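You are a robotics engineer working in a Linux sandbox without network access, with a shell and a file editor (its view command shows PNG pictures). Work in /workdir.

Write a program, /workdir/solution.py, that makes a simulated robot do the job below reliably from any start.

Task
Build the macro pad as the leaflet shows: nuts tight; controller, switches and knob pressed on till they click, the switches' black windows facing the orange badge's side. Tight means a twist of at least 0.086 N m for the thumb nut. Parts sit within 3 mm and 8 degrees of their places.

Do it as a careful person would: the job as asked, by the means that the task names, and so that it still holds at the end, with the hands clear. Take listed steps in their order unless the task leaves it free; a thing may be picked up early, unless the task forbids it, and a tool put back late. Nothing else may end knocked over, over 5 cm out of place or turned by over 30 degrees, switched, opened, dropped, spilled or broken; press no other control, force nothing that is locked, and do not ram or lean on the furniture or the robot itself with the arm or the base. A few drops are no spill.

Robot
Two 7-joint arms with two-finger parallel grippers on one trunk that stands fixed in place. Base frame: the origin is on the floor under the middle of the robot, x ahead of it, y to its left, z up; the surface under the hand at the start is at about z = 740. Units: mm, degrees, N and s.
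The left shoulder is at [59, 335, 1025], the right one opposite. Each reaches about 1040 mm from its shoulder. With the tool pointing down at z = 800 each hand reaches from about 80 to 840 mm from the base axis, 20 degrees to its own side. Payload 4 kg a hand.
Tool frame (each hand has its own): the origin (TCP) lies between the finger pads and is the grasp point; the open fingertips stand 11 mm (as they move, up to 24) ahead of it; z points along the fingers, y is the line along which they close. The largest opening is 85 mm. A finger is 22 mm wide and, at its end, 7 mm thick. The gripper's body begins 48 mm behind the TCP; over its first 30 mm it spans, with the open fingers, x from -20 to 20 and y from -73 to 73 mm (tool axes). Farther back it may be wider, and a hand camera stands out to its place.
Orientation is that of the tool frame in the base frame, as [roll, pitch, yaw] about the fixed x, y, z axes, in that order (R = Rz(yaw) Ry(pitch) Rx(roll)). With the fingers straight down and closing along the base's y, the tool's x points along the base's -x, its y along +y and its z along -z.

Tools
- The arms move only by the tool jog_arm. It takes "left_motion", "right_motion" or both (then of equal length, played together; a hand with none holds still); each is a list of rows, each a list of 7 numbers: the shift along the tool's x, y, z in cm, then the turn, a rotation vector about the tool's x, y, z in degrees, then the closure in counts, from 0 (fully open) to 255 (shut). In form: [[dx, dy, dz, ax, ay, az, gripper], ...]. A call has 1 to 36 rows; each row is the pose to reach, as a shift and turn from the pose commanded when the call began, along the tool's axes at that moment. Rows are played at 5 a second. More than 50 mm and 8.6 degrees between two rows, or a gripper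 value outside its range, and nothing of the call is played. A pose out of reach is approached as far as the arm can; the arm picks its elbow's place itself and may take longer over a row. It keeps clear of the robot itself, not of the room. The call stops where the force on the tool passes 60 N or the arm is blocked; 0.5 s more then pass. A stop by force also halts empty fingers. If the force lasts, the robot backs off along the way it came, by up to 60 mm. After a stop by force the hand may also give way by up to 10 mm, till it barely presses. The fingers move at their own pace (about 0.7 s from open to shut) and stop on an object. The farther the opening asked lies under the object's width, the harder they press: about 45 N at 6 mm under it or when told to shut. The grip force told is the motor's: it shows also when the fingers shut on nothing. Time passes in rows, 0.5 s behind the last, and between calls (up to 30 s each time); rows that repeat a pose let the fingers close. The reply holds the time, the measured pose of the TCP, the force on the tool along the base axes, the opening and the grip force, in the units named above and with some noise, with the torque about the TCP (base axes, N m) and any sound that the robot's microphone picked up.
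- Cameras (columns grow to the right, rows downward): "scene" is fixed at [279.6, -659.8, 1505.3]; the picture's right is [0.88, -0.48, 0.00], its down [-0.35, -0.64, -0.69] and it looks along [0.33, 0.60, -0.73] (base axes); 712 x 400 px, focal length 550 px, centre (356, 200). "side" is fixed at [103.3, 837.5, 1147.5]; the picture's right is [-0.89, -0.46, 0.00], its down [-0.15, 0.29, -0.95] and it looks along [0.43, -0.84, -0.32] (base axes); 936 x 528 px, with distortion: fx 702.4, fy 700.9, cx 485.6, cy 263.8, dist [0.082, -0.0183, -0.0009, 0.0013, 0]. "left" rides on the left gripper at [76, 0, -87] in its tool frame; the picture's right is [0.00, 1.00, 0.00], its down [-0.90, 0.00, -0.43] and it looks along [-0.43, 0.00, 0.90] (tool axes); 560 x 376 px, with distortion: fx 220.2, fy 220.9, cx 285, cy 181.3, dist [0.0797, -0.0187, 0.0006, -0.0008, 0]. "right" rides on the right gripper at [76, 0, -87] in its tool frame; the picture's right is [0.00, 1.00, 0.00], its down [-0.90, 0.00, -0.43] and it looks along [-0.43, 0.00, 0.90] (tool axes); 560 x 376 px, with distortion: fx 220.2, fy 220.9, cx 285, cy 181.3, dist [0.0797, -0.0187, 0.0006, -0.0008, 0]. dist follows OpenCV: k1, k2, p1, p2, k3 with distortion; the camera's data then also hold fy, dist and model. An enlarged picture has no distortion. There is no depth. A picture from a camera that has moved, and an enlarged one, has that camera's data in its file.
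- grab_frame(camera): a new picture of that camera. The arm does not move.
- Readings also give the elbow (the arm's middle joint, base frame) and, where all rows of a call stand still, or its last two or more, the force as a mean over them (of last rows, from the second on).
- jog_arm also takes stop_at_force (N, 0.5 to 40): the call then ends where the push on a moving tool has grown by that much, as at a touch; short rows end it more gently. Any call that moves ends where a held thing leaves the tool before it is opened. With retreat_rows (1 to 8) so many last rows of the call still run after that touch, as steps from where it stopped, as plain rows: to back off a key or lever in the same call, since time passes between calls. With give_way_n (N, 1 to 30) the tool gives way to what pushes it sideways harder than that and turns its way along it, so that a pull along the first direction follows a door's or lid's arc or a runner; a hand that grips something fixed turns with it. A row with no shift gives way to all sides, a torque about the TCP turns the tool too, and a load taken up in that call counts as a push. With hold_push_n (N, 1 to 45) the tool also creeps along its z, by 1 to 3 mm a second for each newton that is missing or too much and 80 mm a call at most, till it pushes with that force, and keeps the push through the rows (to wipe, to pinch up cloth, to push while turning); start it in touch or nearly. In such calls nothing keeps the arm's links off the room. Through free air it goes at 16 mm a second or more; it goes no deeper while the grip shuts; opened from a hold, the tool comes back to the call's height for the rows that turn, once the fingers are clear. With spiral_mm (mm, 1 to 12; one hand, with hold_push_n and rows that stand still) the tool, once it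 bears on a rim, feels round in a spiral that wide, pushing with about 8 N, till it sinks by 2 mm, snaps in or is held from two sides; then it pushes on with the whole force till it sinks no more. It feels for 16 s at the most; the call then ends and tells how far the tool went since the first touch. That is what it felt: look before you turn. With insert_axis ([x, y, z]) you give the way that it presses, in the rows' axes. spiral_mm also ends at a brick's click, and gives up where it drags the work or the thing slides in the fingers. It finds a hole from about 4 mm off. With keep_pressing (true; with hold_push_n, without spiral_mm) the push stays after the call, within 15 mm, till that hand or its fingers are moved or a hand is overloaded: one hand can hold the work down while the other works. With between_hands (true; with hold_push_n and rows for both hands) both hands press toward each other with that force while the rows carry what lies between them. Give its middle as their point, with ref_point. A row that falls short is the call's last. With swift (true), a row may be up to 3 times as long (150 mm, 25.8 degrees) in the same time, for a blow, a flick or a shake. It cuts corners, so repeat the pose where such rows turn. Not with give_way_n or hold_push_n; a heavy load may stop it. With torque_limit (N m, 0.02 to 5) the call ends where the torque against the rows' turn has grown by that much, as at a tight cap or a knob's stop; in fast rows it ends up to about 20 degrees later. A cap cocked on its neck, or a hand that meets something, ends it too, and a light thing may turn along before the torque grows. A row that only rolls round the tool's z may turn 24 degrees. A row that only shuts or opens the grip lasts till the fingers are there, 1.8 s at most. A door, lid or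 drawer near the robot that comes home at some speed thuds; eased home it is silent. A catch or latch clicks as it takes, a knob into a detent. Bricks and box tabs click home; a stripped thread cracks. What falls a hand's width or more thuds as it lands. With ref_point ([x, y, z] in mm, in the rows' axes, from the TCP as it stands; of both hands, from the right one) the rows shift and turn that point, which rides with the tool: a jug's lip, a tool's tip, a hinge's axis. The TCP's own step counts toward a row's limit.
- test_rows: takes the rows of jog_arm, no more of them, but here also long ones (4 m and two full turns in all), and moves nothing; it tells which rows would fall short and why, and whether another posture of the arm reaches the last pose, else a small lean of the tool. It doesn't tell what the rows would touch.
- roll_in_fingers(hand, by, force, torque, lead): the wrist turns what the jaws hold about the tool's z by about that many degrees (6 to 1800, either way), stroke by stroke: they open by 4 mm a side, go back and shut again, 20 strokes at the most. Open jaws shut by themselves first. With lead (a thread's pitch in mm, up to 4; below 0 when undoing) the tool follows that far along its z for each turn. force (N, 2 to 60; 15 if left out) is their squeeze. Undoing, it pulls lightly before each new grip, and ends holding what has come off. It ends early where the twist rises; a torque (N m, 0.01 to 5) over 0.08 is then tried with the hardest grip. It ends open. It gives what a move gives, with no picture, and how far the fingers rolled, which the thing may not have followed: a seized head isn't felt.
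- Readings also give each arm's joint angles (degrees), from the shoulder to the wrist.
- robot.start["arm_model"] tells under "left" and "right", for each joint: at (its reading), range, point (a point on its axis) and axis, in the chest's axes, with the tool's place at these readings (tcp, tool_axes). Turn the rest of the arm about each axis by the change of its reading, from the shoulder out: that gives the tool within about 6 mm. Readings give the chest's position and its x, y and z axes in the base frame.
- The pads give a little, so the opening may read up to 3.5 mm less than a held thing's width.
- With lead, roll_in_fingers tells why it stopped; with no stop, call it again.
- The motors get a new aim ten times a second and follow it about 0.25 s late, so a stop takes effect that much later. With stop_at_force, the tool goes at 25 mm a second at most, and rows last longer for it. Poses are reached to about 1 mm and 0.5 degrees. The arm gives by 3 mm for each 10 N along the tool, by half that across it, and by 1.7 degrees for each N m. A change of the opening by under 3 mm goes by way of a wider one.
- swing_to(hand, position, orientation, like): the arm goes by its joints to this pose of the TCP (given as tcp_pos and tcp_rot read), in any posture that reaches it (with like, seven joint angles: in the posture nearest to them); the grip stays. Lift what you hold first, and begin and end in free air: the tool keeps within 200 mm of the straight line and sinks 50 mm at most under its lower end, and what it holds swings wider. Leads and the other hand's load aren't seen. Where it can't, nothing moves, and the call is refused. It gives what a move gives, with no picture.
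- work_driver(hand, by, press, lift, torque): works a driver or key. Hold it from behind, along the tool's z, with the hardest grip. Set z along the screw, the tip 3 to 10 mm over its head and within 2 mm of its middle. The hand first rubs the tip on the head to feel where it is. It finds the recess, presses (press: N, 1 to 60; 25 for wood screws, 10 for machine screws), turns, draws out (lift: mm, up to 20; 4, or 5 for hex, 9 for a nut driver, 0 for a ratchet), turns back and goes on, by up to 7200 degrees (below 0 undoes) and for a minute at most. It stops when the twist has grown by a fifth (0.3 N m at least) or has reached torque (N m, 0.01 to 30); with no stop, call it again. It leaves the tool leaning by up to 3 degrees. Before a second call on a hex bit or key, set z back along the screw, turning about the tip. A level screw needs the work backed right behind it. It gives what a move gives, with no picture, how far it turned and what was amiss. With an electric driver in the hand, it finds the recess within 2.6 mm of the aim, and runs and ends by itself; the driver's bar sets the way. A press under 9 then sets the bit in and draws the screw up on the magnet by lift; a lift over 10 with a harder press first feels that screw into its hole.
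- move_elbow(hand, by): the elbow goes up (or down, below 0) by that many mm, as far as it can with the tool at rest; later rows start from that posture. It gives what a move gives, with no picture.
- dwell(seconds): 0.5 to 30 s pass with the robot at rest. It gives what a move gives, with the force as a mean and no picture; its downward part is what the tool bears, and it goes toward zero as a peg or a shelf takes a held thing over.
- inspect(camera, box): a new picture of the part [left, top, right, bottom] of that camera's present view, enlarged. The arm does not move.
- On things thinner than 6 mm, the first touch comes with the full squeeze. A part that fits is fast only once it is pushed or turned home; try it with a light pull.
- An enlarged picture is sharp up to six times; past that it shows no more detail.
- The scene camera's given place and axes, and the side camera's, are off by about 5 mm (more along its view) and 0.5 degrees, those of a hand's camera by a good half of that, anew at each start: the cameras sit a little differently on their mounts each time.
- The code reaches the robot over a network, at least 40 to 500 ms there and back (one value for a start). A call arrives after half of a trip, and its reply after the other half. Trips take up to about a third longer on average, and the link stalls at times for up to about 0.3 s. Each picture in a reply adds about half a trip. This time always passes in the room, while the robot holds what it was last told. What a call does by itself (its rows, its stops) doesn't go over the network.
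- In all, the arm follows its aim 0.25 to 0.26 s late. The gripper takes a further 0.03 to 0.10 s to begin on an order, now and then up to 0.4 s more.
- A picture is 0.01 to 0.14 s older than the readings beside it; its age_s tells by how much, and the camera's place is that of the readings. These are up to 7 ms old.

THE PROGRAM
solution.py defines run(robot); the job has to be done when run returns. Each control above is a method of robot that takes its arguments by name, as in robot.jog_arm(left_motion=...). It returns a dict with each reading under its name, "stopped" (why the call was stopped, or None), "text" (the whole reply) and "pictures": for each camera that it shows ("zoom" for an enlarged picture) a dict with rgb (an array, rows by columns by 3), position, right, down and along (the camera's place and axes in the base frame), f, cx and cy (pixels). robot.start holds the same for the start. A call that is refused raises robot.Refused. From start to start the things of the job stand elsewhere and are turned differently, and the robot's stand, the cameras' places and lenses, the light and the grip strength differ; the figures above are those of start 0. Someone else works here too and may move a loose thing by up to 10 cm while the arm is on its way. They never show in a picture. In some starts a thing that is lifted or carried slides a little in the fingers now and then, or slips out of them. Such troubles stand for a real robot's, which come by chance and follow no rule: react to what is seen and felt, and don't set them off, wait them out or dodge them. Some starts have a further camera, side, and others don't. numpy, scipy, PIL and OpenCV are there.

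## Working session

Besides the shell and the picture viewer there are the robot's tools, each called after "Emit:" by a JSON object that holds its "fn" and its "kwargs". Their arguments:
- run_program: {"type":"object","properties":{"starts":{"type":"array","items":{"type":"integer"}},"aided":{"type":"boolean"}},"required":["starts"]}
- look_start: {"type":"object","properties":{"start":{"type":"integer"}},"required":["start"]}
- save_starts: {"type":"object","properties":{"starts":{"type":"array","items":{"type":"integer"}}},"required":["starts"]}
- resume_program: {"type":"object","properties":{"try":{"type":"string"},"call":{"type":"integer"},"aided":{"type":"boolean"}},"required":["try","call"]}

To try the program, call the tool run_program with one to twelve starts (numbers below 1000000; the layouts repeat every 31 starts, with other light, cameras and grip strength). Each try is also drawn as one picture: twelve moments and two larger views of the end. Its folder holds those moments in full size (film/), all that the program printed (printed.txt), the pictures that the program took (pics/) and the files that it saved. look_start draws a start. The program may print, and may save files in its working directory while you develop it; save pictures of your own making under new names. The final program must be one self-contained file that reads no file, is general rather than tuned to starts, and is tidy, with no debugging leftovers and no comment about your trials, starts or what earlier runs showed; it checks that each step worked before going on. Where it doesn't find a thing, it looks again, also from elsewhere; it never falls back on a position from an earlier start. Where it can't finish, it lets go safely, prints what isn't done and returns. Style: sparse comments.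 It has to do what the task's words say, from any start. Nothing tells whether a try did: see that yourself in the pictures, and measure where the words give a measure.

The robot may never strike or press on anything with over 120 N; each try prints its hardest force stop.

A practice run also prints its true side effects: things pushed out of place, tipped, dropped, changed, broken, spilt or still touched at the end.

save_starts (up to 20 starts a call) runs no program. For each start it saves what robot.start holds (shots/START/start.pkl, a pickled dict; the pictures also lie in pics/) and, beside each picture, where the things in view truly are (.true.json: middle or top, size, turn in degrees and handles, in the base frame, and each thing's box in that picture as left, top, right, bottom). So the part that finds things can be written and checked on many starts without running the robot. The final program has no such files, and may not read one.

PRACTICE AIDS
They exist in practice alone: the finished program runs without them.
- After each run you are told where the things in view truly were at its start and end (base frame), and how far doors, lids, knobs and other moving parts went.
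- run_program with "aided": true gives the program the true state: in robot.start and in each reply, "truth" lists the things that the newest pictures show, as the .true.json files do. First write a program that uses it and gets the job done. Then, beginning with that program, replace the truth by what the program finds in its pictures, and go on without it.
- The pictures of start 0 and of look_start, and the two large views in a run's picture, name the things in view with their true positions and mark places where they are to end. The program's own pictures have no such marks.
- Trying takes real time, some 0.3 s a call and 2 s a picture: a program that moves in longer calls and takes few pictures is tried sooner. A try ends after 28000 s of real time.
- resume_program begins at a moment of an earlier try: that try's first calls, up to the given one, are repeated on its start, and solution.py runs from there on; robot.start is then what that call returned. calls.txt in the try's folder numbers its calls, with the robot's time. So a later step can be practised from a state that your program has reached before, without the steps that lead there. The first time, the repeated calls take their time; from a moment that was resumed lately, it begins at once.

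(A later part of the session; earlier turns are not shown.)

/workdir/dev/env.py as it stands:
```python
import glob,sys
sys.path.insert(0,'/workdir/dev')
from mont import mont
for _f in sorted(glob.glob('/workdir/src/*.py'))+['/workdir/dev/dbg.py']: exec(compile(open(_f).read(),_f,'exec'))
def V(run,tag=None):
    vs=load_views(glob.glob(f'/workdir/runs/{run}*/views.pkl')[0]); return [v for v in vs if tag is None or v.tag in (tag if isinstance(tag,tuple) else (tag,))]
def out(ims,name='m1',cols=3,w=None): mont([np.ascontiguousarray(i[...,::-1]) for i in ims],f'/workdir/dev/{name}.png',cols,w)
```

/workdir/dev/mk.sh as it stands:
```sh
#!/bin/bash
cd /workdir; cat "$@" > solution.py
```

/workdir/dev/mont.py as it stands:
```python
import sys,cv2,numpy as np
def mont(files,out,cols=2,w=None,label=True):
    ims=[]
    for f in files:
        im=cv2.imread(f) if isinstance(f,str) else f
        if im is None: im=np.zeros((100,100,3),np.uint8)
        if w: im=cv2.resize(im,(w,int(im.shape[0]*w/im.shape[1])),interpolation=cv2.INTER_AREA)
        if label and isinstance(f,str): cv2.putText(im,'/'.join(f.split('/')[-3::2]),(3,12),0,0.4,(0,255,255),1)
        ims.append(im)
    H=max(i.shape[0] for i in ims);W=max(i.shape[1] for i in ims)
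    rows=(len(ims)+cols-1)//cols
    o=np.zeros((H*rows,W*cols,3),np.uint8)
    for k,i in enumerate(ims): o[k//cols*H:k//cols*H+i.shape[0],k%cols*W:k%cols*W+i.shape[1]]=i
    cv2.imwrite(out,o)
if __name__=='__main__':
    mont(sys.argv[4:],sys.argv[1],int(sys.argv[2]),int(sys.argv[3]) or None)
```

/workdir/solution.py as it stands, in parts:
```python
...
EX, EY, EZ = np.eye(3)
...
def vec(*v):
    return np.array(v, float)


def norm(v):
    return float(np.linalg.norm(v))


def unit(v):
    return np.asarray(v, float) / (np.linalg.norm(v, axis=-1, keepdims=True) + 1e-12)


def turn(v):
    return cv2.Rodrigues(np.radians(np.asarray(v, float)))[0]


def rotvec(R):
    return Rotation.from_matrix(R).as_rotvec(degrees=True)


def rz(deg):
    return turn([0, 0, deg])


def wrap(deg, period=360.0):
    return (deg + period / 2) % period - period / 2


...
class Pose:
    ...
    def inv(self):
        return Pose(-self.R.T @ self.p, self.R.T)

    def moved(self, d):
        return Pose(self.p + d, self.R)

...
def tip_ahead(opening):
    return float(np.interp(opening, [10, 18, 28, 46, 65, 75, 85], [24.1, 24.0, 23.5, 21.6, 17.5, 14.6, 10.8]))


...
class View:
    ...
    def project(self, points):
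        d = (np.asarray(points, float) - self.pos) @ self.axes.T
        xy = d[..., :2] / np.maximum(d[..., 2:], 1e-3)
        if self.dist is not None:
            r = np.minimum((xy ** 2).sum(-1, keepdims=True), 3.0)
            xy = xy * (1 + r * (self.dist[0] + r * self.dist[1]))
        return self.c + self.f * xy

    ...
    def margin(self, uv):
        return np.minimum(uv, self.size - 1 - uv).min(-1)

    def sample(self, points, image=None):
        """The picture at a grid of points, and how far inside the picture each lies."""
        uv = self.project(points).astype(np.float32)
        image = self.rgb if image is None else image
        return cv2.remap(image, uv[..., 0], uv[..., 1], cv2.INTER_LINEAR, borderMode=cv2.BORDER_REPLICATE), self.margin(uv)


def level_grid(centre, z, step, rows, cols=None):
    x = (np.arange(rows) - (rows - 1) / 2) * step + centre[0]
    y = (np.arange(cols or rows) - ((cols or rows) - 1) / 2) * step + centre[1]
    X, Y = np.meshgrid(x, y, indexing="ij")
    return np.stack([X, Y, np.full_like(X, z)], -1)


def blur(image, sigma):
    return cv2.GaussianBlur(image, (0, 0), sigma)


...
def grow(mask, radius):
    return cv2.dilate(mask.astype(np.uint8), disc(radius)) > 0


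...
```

View /workdir/dev/m1.png

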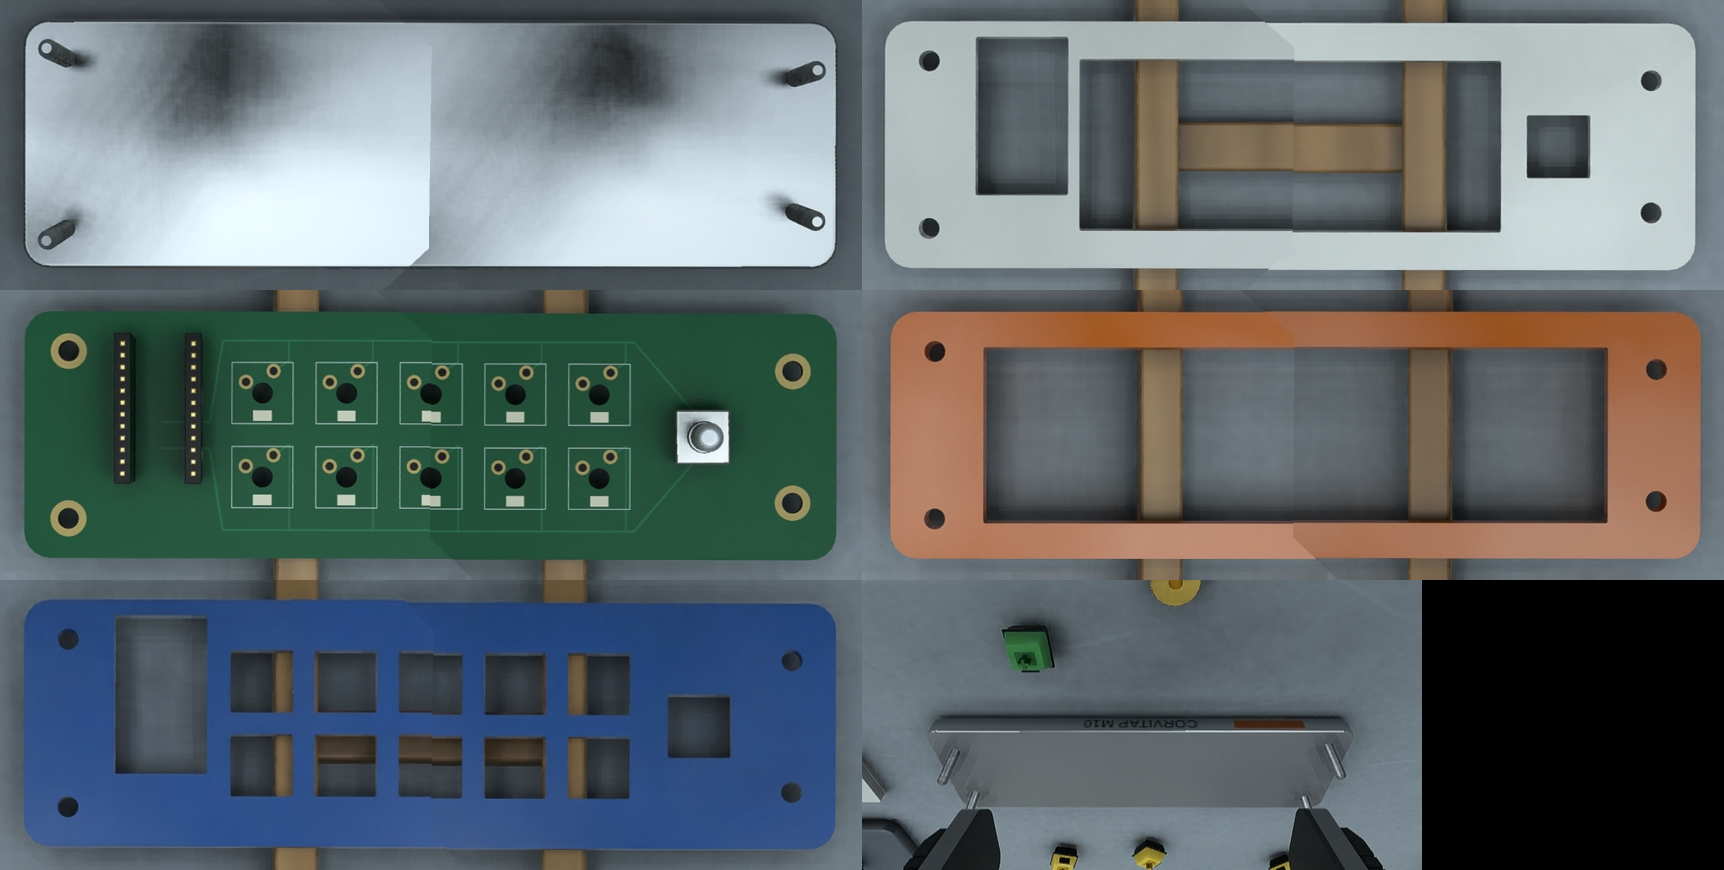

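View /workdir/dev/m2.png

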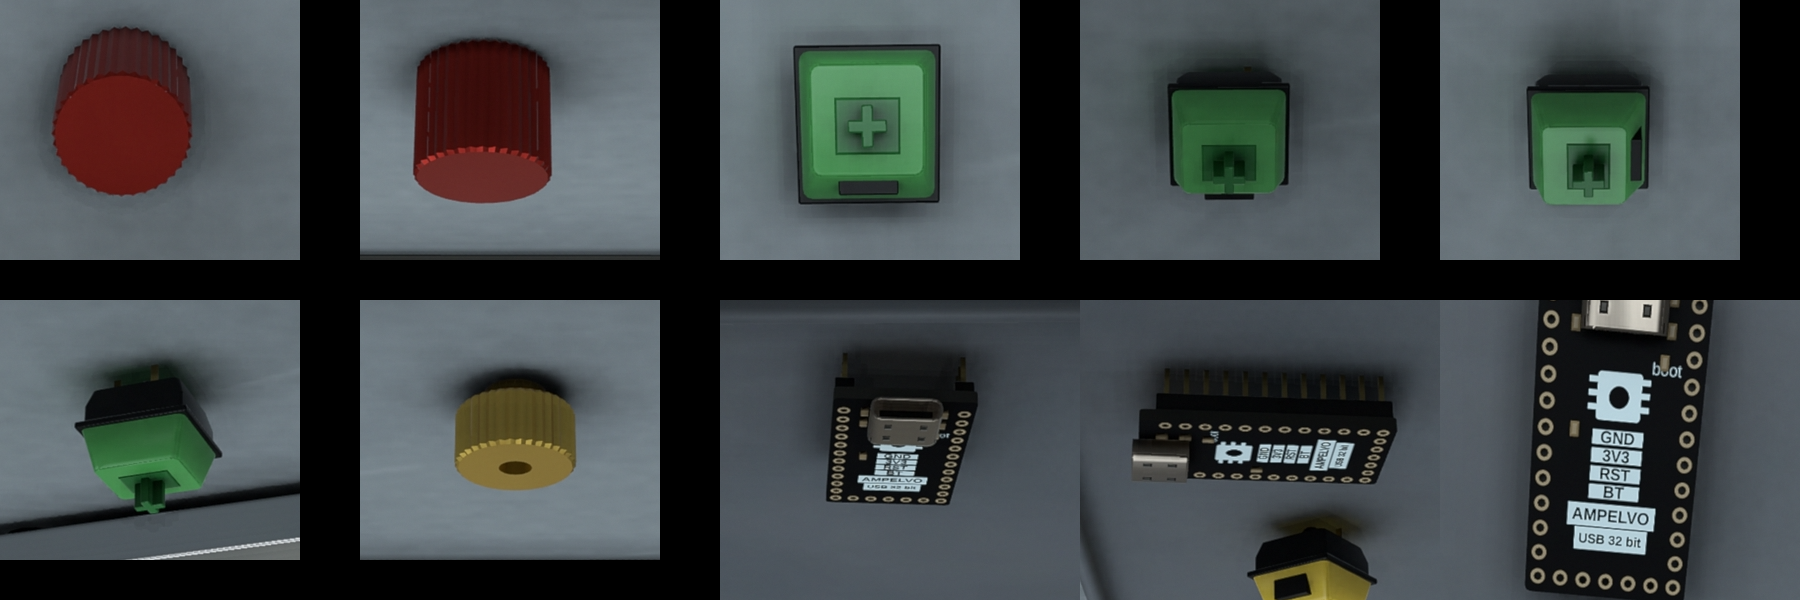

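```bash
cd /workdir
cat > src/b_fit.py <<'E'


# ---------------------------------------------------------------- shapes, and fitting them to pictures

AIR, PAINT, DARK, BRIGHT, HIDDEN = range(5)
BY_COLOUR, BY_LIGHT, BY_ANY = range(3)
HUES = {"yellow": (24, 6), "brass": (22, 7), "green": (66, 11), "red": (1, 6), "orange": (11, 5), "board": (72, 10), "blue": (109, 6)}


def paint_map(view, colour):
    """How surely each pixel shows that colour, from 0 to 1."""
    if colour not in view.cache:
        rgb = blur(view.rgb.astype(np.float32), 0.6)
        hue = cv2.cvtColor(rgb, cv2.COLOR_RGB2HSV)[..., 0] / 2
        top = rgb.max(2)
        vivid = (top - rgb.min(2)) / (top + 12)
        middle, width = HUES[colour]
        least = 0.36 if colour == "blue" else 0.22
        view.cache[colour] = (np.clip((vivid - least) / 0.16, 0, 1) * np.clip(2 - np.abs(wrap(hue - middle, 180)) / width, 0, 1)).astype(np.float32)
    return view.cache[colour]


def light_map(view):
    if "light" not in view.cache:
        view.cache["light"] = np.log(blur(view.rgb.astype(np.float32).mean(2), 0.6) + 12)
    return view.cache["light"]


def layers(view, colour):
    key = ("layers", colour)
    if key not in view.cache:
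        paint = paint_map(view, colour) if colour else np.zeros_like(light_map(view))
        view.cache[key] = np.dstack([paint, light_map(view), np.sqrt(view.rgb.astype(np.float32).max(2))])
    return view.cache[key]


def box(x, y, z):
    x, y = ((-a, a) if np.isscalar(a) else a for a in (x, y))
    return np.array([[a, b, c] for a in x for b in y for c in z], float)


def tapered(*levels, cut=0.0):
    """Rectangles (half x, half y, z) above one another, with their corners cut."""
    return np.array([[sx * (x - a), sy * (y - cut + a), z] for x, y, z in levels
                     for sx in (-1, 1) for sy in (-1, 1) for a in {0.0, cut}])


def drum(*levels, at=(0, 0), sides=24):
    t = np.arange(sides) * 2 * np.pi / sides
    return np.array([[at[0] + r * math.cos(a), at[1] + r * math.sin(a), z] for r, z in levels for a in t])


class Solid:
    """A convex body."""

    def __init__(self, corners, shade):
        self.corners, self.shade = corners, shade
        hull = ConvexHull(corners)
        self.planes, face = np.unique(hull.equations.round(4) + 0.0, axis=0, return_inverse=True)
        face = face.ravel()
        self.edges = [(corners[np.delete(hull.simplices[i], k)], face[i], face[j])
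                      for i, around in enumerate(hull.neighbors) for k, j in enumerate(around) if i < j and face[i] != face[j]]

    def entry(self, eye, rays):
        """Where rays from the eye enter, in lengths of the ray; inf for a miss."""
        slope = rays @ self.planes[:, :3].T
        t = -(self.planes[:, :3] @ eye + self.planes[:, 3]) / np.where(np.abs(slope) < 1e-9, 1e-9, slope)
        enter, leave = np.where(slope < 0, t, 0).max(1), np.where(slope >= 0, t, np.inf).min(1)
        return np.where(enter < leave, enter, np.inf)


class Shape:
    """A small part, made of convex bodies."""

    def __init__(self, colour, *solids):
        self.colour = colour
        self.solids = [Solid(*s) for s in solids]
        self.corners = np.vstack([s.corners for s in self.solids])
        self.middle = (self.corners.min(0) + self.corners.max(0)) / 2
        self.radius = float(np.linalg.norm(self.corners - self.middle, axis=1).max())
        marks = []
        for solid in self.solids:
            for (a, b), i, j in solid.edges:
                n = int(round(norm(b - a) / 1.3))
                marks += [[a + (b - a) * (k + 0.5) / n, unit(b - a), solid.planes[i, :3], solid.planes[j, :3]] for k in range(n)]
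        self.marks = np.array(marks)

    def cast(self, eye, points):
        t = np.array([s.entry(eye, points - eye) for s in self.solids])
        return np.where(np.isinf(t.min(0)), AIR, np.array([s.shade for s in self.solids])[t.argmin(0)]), t.min(0)

    def outline(self, eye):
        """Visible edge points, the way across each toward its weaker side, and what tells the sides apart."""
        at, along, n1, n2 = self.marks.transpose(1, 0, 2)
        sight = unit(at - eye)
        keep = (((sight * n1).sum(1) < 0) | ((sight * n2).sum(1) < 0)) & (np.abs((sight * along).sum(1)) < 0.93)
        at, across = at[keep], unit(np.cross(sight[keep], along[keep]))
        shade, t = self.cast(eye, np.vstack([at - 0.04 * across, at + 0.04 * across, at - 0.45 * across, at + 0.45 * across]))
        (a, b, far_a, far_b), t = shade.reshape(4, -1), t.reshape(4, -1)
        keep = (a != b) & (a == far_a) & (b == far_b) & (a != HIDDEN) & (b != HIDDEN) & (np.abs(t[:2].min(0) - 1) * norm(eye) < 0.5)
        rank = np.array([1, 3, 0, 2, 0])
        across = across * np.where(rank[a] > rank[b], 1, -1)[:, None]
        return at[keep], across[keep], np.where((a == PAINT) | (b == PAINT), BY_COLOUR, BY_LIGHT)[keep]


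class Sheet:
    """A plate: its top face's outline, cut-outs and prints."""

    def __init__(self, colour, thick, cue, windows=(), holes=(), prints=(), tips=()):
        self.colour, self.thick = colour, thick
        self.middle, self.radius = vec(0, 0, thick), 96.0
        self.corners = box(92, 28, (0, thick))
        marks = [(*p, thick, *n, cue, 1) for p, n in self.frame(0, 0, 86, 22, 6, 3.0)]
        for x, y, w, h in windows:
            marks += [(*p, thick, *-n, cue, 1) for p, n in self.frame(x, y, w / 2 - 1, h / 2 - 1, 1, 3.0)]
        for x, y in holes:
            marks += [(*p, thick, *-n, BY_LIGHT if prints else cue, 1) for p, n in self.ring(x, y, 2.4)]
        for x, y, r in prints:
            marks += [(*p, thick, *n, BY_LIGHT, 0) for p, n in self.ring(x, y, r)]
        for x, y, z, r in tips:
            marks += [(*p, z, *n, BY_LIGHT, 0) for p, n in self.ring(x, y, r)]
        self.marks = np.array(marks)

    @staticmethod
    def ring(x, y, r):
        return [(vec(x, y) + r * n, n) for n in drum((1, 0), sides=16)[:, :2]]

    @staticmethod
    def frame(x, y, a, b, r, step):
        marks = []
        for n, half, out in ((vec(1, 0), b, a), (vec(-1, 0), b, a), (vec(0, 1), a, b), (vec(0, -1), a, b)):
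            marks += [(vec(x, y) + n * (out + r) + n[::-1] * s, n) for s in np.linspace(-half, half, int(2 * half / step) + 1)]
        return marks

    def outline(self, eye):
        at, out = self.marks[:, :3], np.c_[self.marks[:, 3:5], np.zeros(len(self.marks))]
        sight = unit(at - eye)
        wall = -(sight * out).sum(1) * self.thick * self.marks[:, 6]
        keep = (wall < 0.12) & (sight[:, 2] < -0.3)
        across = unit(np.cross(sight, np.cross(EZ, out)))
        across *= np.sign((across * out).sum(1))[:, None]
        return at[keep], across[keep], self.marks[keep, 5].astype(int)


def finger_solids(opening):
    tip, gap = tip_ahead(opening), opening / 2 - 0.8
    return [Solid(corners * vec(1, s, 1), HIDDEN) for s in (-1, 1)
            for corners in (box(12, (gap, gap + 9), (-22, tip + 1)), box(19, (gap - 3, gap + 32), (-60, tip - 36)))
            ] + [Solid(box(21, 60, (-90, -44)), HIDDEN)]


def unblocked(view, points, blockers=()):
    free = view.margin(view.project(points)) > 4
    if view.tool is not None:
        if "fingers" not in view.cache:
            view.cache["fingers"] = finger_solids(view.opening)
        blockers = [*blockers, (view.tool, view.cache["fingers"])]
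    for pose, solids in blockers:
        back = pose.inv()
        eye = back(view.pos)
        rays = back(points) - eye
        for solid in solids:
            free &= solid.entry(eye, rays) > 1
    return free


def edge_gaps(shape, pose, view, reach, blockers=()):
    """For each visible edge point: how far off the picture shows the edge, and how clearly."""
    at, across, cue = shape.outline(pose.inv()(view.pos))
    at, across = pose(at), across @ pose.R.T
    keep = unblocked(view, at, blockers)
    at, across, cue = at[keep], across[keep], cue[keep]
    if not len(at):
        return at, across, np.zeros(0), np.zeros(0)
    pixel = norm(pose(shape.middle) - view.pos) / view.f[0]
    step = max(0.5 * pixel, reach / 14)
    span = max(1, int(round(1.3 * pixel / step)))
    n = int(math.ceil(max(reach, 1.5 * pixel) / step)) + span + 1
    s = np.arange(-n, n + 1) * step
    profile = view.sample(at[:, None] + across[:, None] * s[:, None], layers(view, shape.colour))[0]
    drop = profile[:, :-2 * span] - profile[:, 2 * span:]
    s = s[span:-span]
    cue = cue[:, None]
    shift = np.abs(drop[..., 2])
    clear = np.where(cue == BY_COLOUR, drop[..., 0] / 0.35, np.where(cue == BY_LIGHT, drop[..., 1], np.abs(drop[..., 1])) / 0.16)
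    clear = np.maximum(clear, 0)
    sharp = np.where(cue == BY_COLOUR, np.minimum(clear, 1) * (0.5 + shift + 0.3 * clear), np.sqrt(clear * (shift + 0.02)))
    best = (sharp / (sharp + 2.0) * np.exp(-0.5 * (s / (1.2 * s[-1])) ** 2))[:, 1:-1].argmax(1) + 1
    rows = np.arange(len(at))
    low, mid, high = (sharp[rows, best + k] for k in (-1, 0, 1))
    gap = s[best] + step * np.clip(0.5 * (high - low) / np.maximum(2 * mid - low - high, 1e-6), -1, 1)
    return at, across, gap, np.minimum(clear[rows, best], 1)


def refine(shape, pose, views, reaches=(2.0, 1.2, 0.7, 0.5, 0.4), prior=None, blockers=()):
    """Fits the pose to the pictures. The prior is a pose and its doubts: three in mm, three in degrees, in its own axes."""
    score = 0.0
    for reach in reaches:
        found = [edge_gaps(shape, pose, view, reach, blockers) for view in views]
        at, across, gap, clear = (np.concatenate(part) for part in zip(*found))
        if len(at) < 10:
            return pose, 0.0
        pixel = np.concatenate([np.full(len(f[0]), norm(pose.p - v.pos) / v.f[0]) for f, v in zip(found, views)])
        pivot = pose(shape.middle)
        J = np.c_[across, np.cross(at - pivot, across) * math.pi / 180]
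        H0, g0 = np.diag(1 / vec(4, 4, 4, 15, 15, 15) ** 2), np.zeros(6)
        if prior is not None:
            A = np.kron(np.eye(2), prior[0].R.T) / np.asarray(prior[1], float)[:, None]
            H0 = H0 + A.T @ A
            g0 = A.T @ A @ np.r_[prior[0](shape.middle) - pivot, rotvec(prior[0].R @ pose.R.T)]
        x = np.zeros(6)
        for scale in (reach, reach / 2, reach / 4, reach / 4):
            w = clear / (1 + ((gap - J @ x) / np.maximum(scale, 0.6 * pixel)) ** 2) ** 2 / (0.25 + pixel) ** 2
            x = np.linalg.solve(J.T @ (J * w[:, None]) + H0, J.T @ (w * gap) + g0)
        R = turn(x[3:]) @ pose.R
        pose = Pose(pivot + x[:3] - R @ shape.middle, R)
        score = float(np.mean(clear * np.exp(-0.5 * ((gap - J @ x) / (0.12 + 0.7 * pixel)) ** 2)))
    return pose, score


class Patch:
    """The surroundings of a point as one camera sees them, for comparing with drawn shapes."""

    def __init__(self, view, point, colour, half=19.0, step=0.5):
        self.view, self.point, self.step = view, point, step
        self.n = int(half / step)
        self.sight = unit(point - view.pos)
        u = unit(np.cross(view.axes[1], self.sight))
        self.axes = np.array([u, np.cross(self.sight, u)])
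        s = np.arange(-self.n, self.n + 1) * step
        grid = point + s[None, :, None] * self.axes[0] + s[:, None, None] * self.axes[1]
        fine = view.f[0] / norm(point - view.pos) * step
        seen = view.sample(grid, blur(layers(view, colour), max(0.3, fine / 3)))[0]
        self.free = unblocked(view, grid.reshape(-1, 3)).reshape(grid.shape[:2])
        self.paint, light = seen[..., 0], seen[..., 1]
        rim = np.hypot(*np.meshgrid(s, s)) > 0.75 * half
        around = light[rim & self.free & (self.paint < 0.3)]
        ground = np.percentile(around, 35) if len(around) else light.max()
        self.dark = np.clip((ground - light - 0.12) / np.clip(0.45 * (ground - 3.5), 0.18, 0.5), 0, 1) * (1 - self.paint)
        self.bright = np.clip((light - ground + 0.1) / 0.3, 0, 1)
        self.gain = {PAINT: 2 * self.paint - 1, DARK: 1.5 * self.dark - 0.8 - 0.7 * self.paint, BRIGHT: 2 * self.bright - 0.7}
        self.gain = {k: (g * self.free).astype(np.float32) for k, g in self.gain.items()}

    def draw(self, shape, pose, n):
        image = np.zeros((2 * n + 1, 2 * n + 1), np.uint8)
        eye = pose.inv()(self.view.pos)
        distance = norm(self.point - self.view.pos)
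        order = sorted(shape.solids, key=lambda s: -abs(s.corners[:, 2].mean() - eye[2]))
        for solid in order:
            d = pose(solid.corners) - self.view.pos
            uv = d @ self.axes.T * (distance / (d @ self.sight))[:, None] / self.step + n
            cv2.fillConvexPoly(image, cv2.convexHull((uv * 16).astype(np.int32)), solid.shade, shift=4)
        return image

    def place(self, shape, R):
        """The best place in the patch for the shape turned by R, and how well it fits there."""
        pose = Pose(self.point - R @ shape.middle, R)
        n = min(int(shape.radius / self.step), self.n - 1)
        image = self.draw(shape, pose, n)
        fit = sum(cv2.matchTemplate(self.gain[k], (image == k).astype(np.float32), cv2.TM_CCORR) for k in self.gain if (image == k).any())
        row, col = np.unravel_index(fit.argmax(), fit.shape)
        return float(fit[row, col]) * self.step ** 2, pose.moved((vec(col, row) + n - self.n) * self.step @ self.axes)

    def agreement(self, shape, pose):
        """From 1, where the picture shows the shape's colours and no more of them, down to 0."""
        s = np.arange(-self.n, self.n + 1) * self.step
        grid = self.point + s[None, :, None] * self.axes[0] + s[:, None, None] * self.axes[1]
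        back = pose.inv()
        shade = shape.cast(back(self.view.pos), back(grid.reshape(-1, 3)))[0].reshape(grid.shape[:2])
        inside = (shade != AIR) & (shade != HIDDEN) & self.free
        halo = grow(shade != AIR, 3) & (shade == AIR) & self.free
        right = np.choose(shade, [0, self.paint, np.maximum(self.dark, 0.4 - self.paint), self.bright, 0])
        return float((right[inside].sum() - self.paint[halo].sum()) / max(inside.sum(), 50))
E
cat > src/c_parts.py <<'E'


# ---------------------------------------------------------------- the kit

STUDS = [(-82, 19), (-82, -19), (82, 15), (82, -15)]
PITCH = 19.05
KEYS = [((col - 2) * PITCH, row * PITCH / 2) for row in (1, -1) for col in range(5)]
GREEN_KEYS = [KEYS[5], KEYS[4]]
CONTROLLER_WINDOW = (-61, 6.8, 21.4, 36.4)
SHAFT_WINDOW = (61, 0, 14.6, 14.6)


def switch_shape(colour, a=7.2, tx=5.6, ty=5.1, top=6.0, low=5.0, lb=6.0, lk=2.0, fl=0.8, wy=6.9, wz0=2.0, wz1=4.6, post=8.2):
    return Shape(
        colour,
        (box(7.8, 7.8, (0, fl)), DARK),
        (tapered((a, a, fl), (tx, ty, top), cut=0.6), PAINT),
        (tapered((6.95, 6.95, 0), (6.95, 6.95, -lk), (lb, lb, -low), cut=0.3), DARK),
        (drum((1.95, -low), (1.95, -7.0), (1.2, -post), sides=8), DARK),
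        (box(2.9, (-wy, -5.0), (wz0, wz1)), DARK),
        (tapered((2.0, 2.0, top), (2.0, 2.0, top + 3.6), cut=1.35), PAINT))


def nut_shape(r=7.9, z0=3.0, z1=10.4, top=11.0, rt=7.4, boss=5.0):
    return Shape("brass", (drum((r, z0), (r, z1), (rt, top)), PAINT), (drum((boss, 0), (boss, z0)), PAINT))


def knob_shape(r=7.9, z1=14.4, top=15.0, rt=7.4):
    return Shape("red", (drum((r, 0), (r, z1), (rt, top)), PAINT))


SHEETS = {
    "steel base": Sheet(None, 8.0, BY_ANY, tips=[(x, y, 28.0, 1.15) for x, y in STUDS]),
    "bottom frame": Sheet("orange", 5.0, BY_COLOUR, [(0, 0, 142, 40)], STUDS),
    "circuit board": Sheet("board", 1.6, BY_COLOUR, (), STUDS, [(x, y, 4.2) for x, y in STUDS]),
    "spacer frame": Sheet(None, 3.5, BY_LIGHT, [(0, 0, 96, 39), CONTROLLER_WINDOW, SHAFT_WINDOW], STUDS),
    "switch plate": Sheet("blue", 1.5, BY_COLOUR, [(x, y, 14.4, 14.4) for x, y in KEYS] + [CONTROLLER_WINDOW, SHAFT_WINDOW], STUDS),
}
E
cat >> dev/env.py <<'E'
def overlay(v,shape,pose,half=None,k=2,reach=.5):
    im=cv2.resize(v.rgb,None,fx=k,fy=k,interpolation=cv2.INTER_CUBIC)
    im=(255*(im/255.)**.7).astype(np.uint8)
    at,ac,gap,cl=edge_gaps(shape,pose,v,reach)
    for p,c,g in zip((v.project(at)+.5)*k-.5,cl,gap): cv2.circle(im,tuple(np.round(p).astype(int).tolist()),1,(255,0,255) if c>.5 and abs(g)<.25 else (0,255,255),-1)
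    if half:
        c=((v.project(pose(shape.middle)))*k).astype(int); h=half*k
        im=cv2.copyMakeBorder(im,h,h,h,h,0); c=np.clip(c,0,np.array(im.shape[1::-1])-2*h); im=im[c[1]:c[1]+2*h,c[0]:c[0]+2*h]
    return im
def fit_dims(make,x0,sets,iters=4,**kw):
    x=dict(x0); keys=list(x)
    for it in range(iters):
        sh=make(**x)
        for s in sets: s[0]=refine(sh,s[0],s[1],reaches=(1,.6,.4),prior=s[2] if len(s)>2 else None)[0]
        def cost(sh):
            c=0;n=0
            for s in sets:
                p=refine(sh,s[0],s[1],reaches=(.5,),prior=s[2] if len(s)>2 else None)[0]
                for v in s[1]:
                    _,_,g,cl=edge_gaps(sh,p,v,.6); c+=(cl*np.exp(-.5*(g/.2)**2)-.5).sum()
            return -c
        for k in keys:
            d=[-.4,-.2,-.1,0,.1,.2,.4]; cs=[cost(make(**{**x,k:x[k]+e})) for e in d]; x[k]=round(x[k]+d[int(np.argmin(cs))],2)
        print(x,min(cs))
    return x
E
cd dev; cat > t.py <<'E'
from env import *
sw=V('009','sw'); sh=switch_shape('green')
p,s=refine(sh,Pose([476,-29,748.2],rz(90)),sw); print(p,s)
sets=[[p,sw]]
import inspect
x0={k:v.default for k,v in inspect.signature(switch_shape).parameters.items() if k not in('colour','post')}
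x=fit_dims(lambda **k:switch_shape('green',**k),x0,sets,3); sh=switch_shape('green',**x); print(sets[0][0])
ims=[overlay(v,sh,sets[0][0],100) for v in sw]
kn=V('010','knob'); sh=knob_shape(); p,s=refine(sh,Pose([716,-57,740]),kn,(4,3,2,1,.5,.4),prior=(Pose([716,-57,740]),[9,9,.05,.1,.1,1])); print(p,s)
sets=[[p,kn,(p,[9,9,.05,.1,.1,1])]]; x=fit_dims(knob_shape,dict(r=7.9,z1=14.3,top=15,rt=7.4),sets,4); ims+=[overlay(v,knob_shape(**x),sets[0][0],100) for v in kn]
kn=V('009','nut'); sh=nut_shape(); p,s=refine(sh,Pose([451,21,740]),kn,(4,3,2,1,.5,.4),prior=(Pose([451,21,740]),[9,9,.05,.1,.1,1])); print(p,s)
sets=[[p,kn,(p,[9,9,.05,.1,.1,1])]]; x=fit_dims(nut_shape,dict(r=7.9,z0=3,z1=10,top=10.8,boss=5),sets,3); ims+=[overlay(v,nut_shape(**x),sets[0][0],100) for v in kn]
c=V('009','ctl')
pose=Pose([626,-178,751.6],rz(85))
g=level_grid((0,0),0,.1,400,400).transpose(1,0,2)[::-1]
im=c[2].sample(pose(g))[0].copy()
for k in range(0,400,50): cv2.line(im,(k,0),(k,399),(255,0,0),1);cv2.line(im,(0,k),(399,k),(255,0,0),1)
ims.append(im)
out(ims,cols=4)
E
python3 t.py
```

```text
<[475.97 -29.15 748.28] tilt 1.2 yaw 90.1> 0.7768450807646403
{'a': 7.3, 'tx': 6.0, 'ty': 5.0, 'top': 6.0, 'low': 5.2, 'lb': 6.1, 'lk': 2.1, 'fl': 0.8, 'wy': 6.5, 'wz0': 2.0, 'wz1': 5.0} -117.0409109710056
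{'a': 7.3, 'tx': 5.9, 'ty': 4.9, 'top': 6.1, 'low': 5.2, 'lb': 6.1, 'lk': 2.1, 'fl': 0.8, 'wy': 6.5, 'wz0': 1.6, 'wz1': 5.2} -118.47810823553431
{'a': 7.3, 'tx': 5.8, 'ty': 4.9, 'top': 6.2, 'low': 5.2, 'lb': 6.1, 'lk': 2.1, 'fl': 0.8, 'wy': 6.5, 'wz0': 1.8, 'wz1': 5.2} -120.66596875034784
<[475.95 -29.11 748.28] tilt 0.9 yaw 90.2>
<[713.44 -59.39 740.  ] tilt 0.0 yaw -0.0> 0.3960374278028415
{'r': 7.8, 'z1': 14.3, 'top': 15, 'rt': 7.4} 9.814019520040441
{'r': 7.8, 'z1': 14.3, 'top': 15.4, 'rt': 7.4} 9.225730175851005
{'r': 7.8, 'z1': 14.7, 'top': 15.8, 'rt': 7.4} 8.581023383889033
{'r': 7.8, 'z1': 15.1, 'top': 16.2, 'rt': 7.4} 4.29113036413384
<[451.57  21.65 740.  ] tilt 0.0 yaw -0.0> 0.7627532207241815
{'r': 8.0, 'z0': 3, 'z1': 10.2, 'top': 10.4, 'boss': 5.2} -14.465553542527449
{'r': 8.0, 'z0': 3, 'z1': 10.2, 'top': 10.3, 'boss': 4.8} -14.613472958957576
{'r': 8.0, 'z0': 3, 'z1': 10.2, 'top': 10.4, 'boss': 4.6} -15.621798569058114
```

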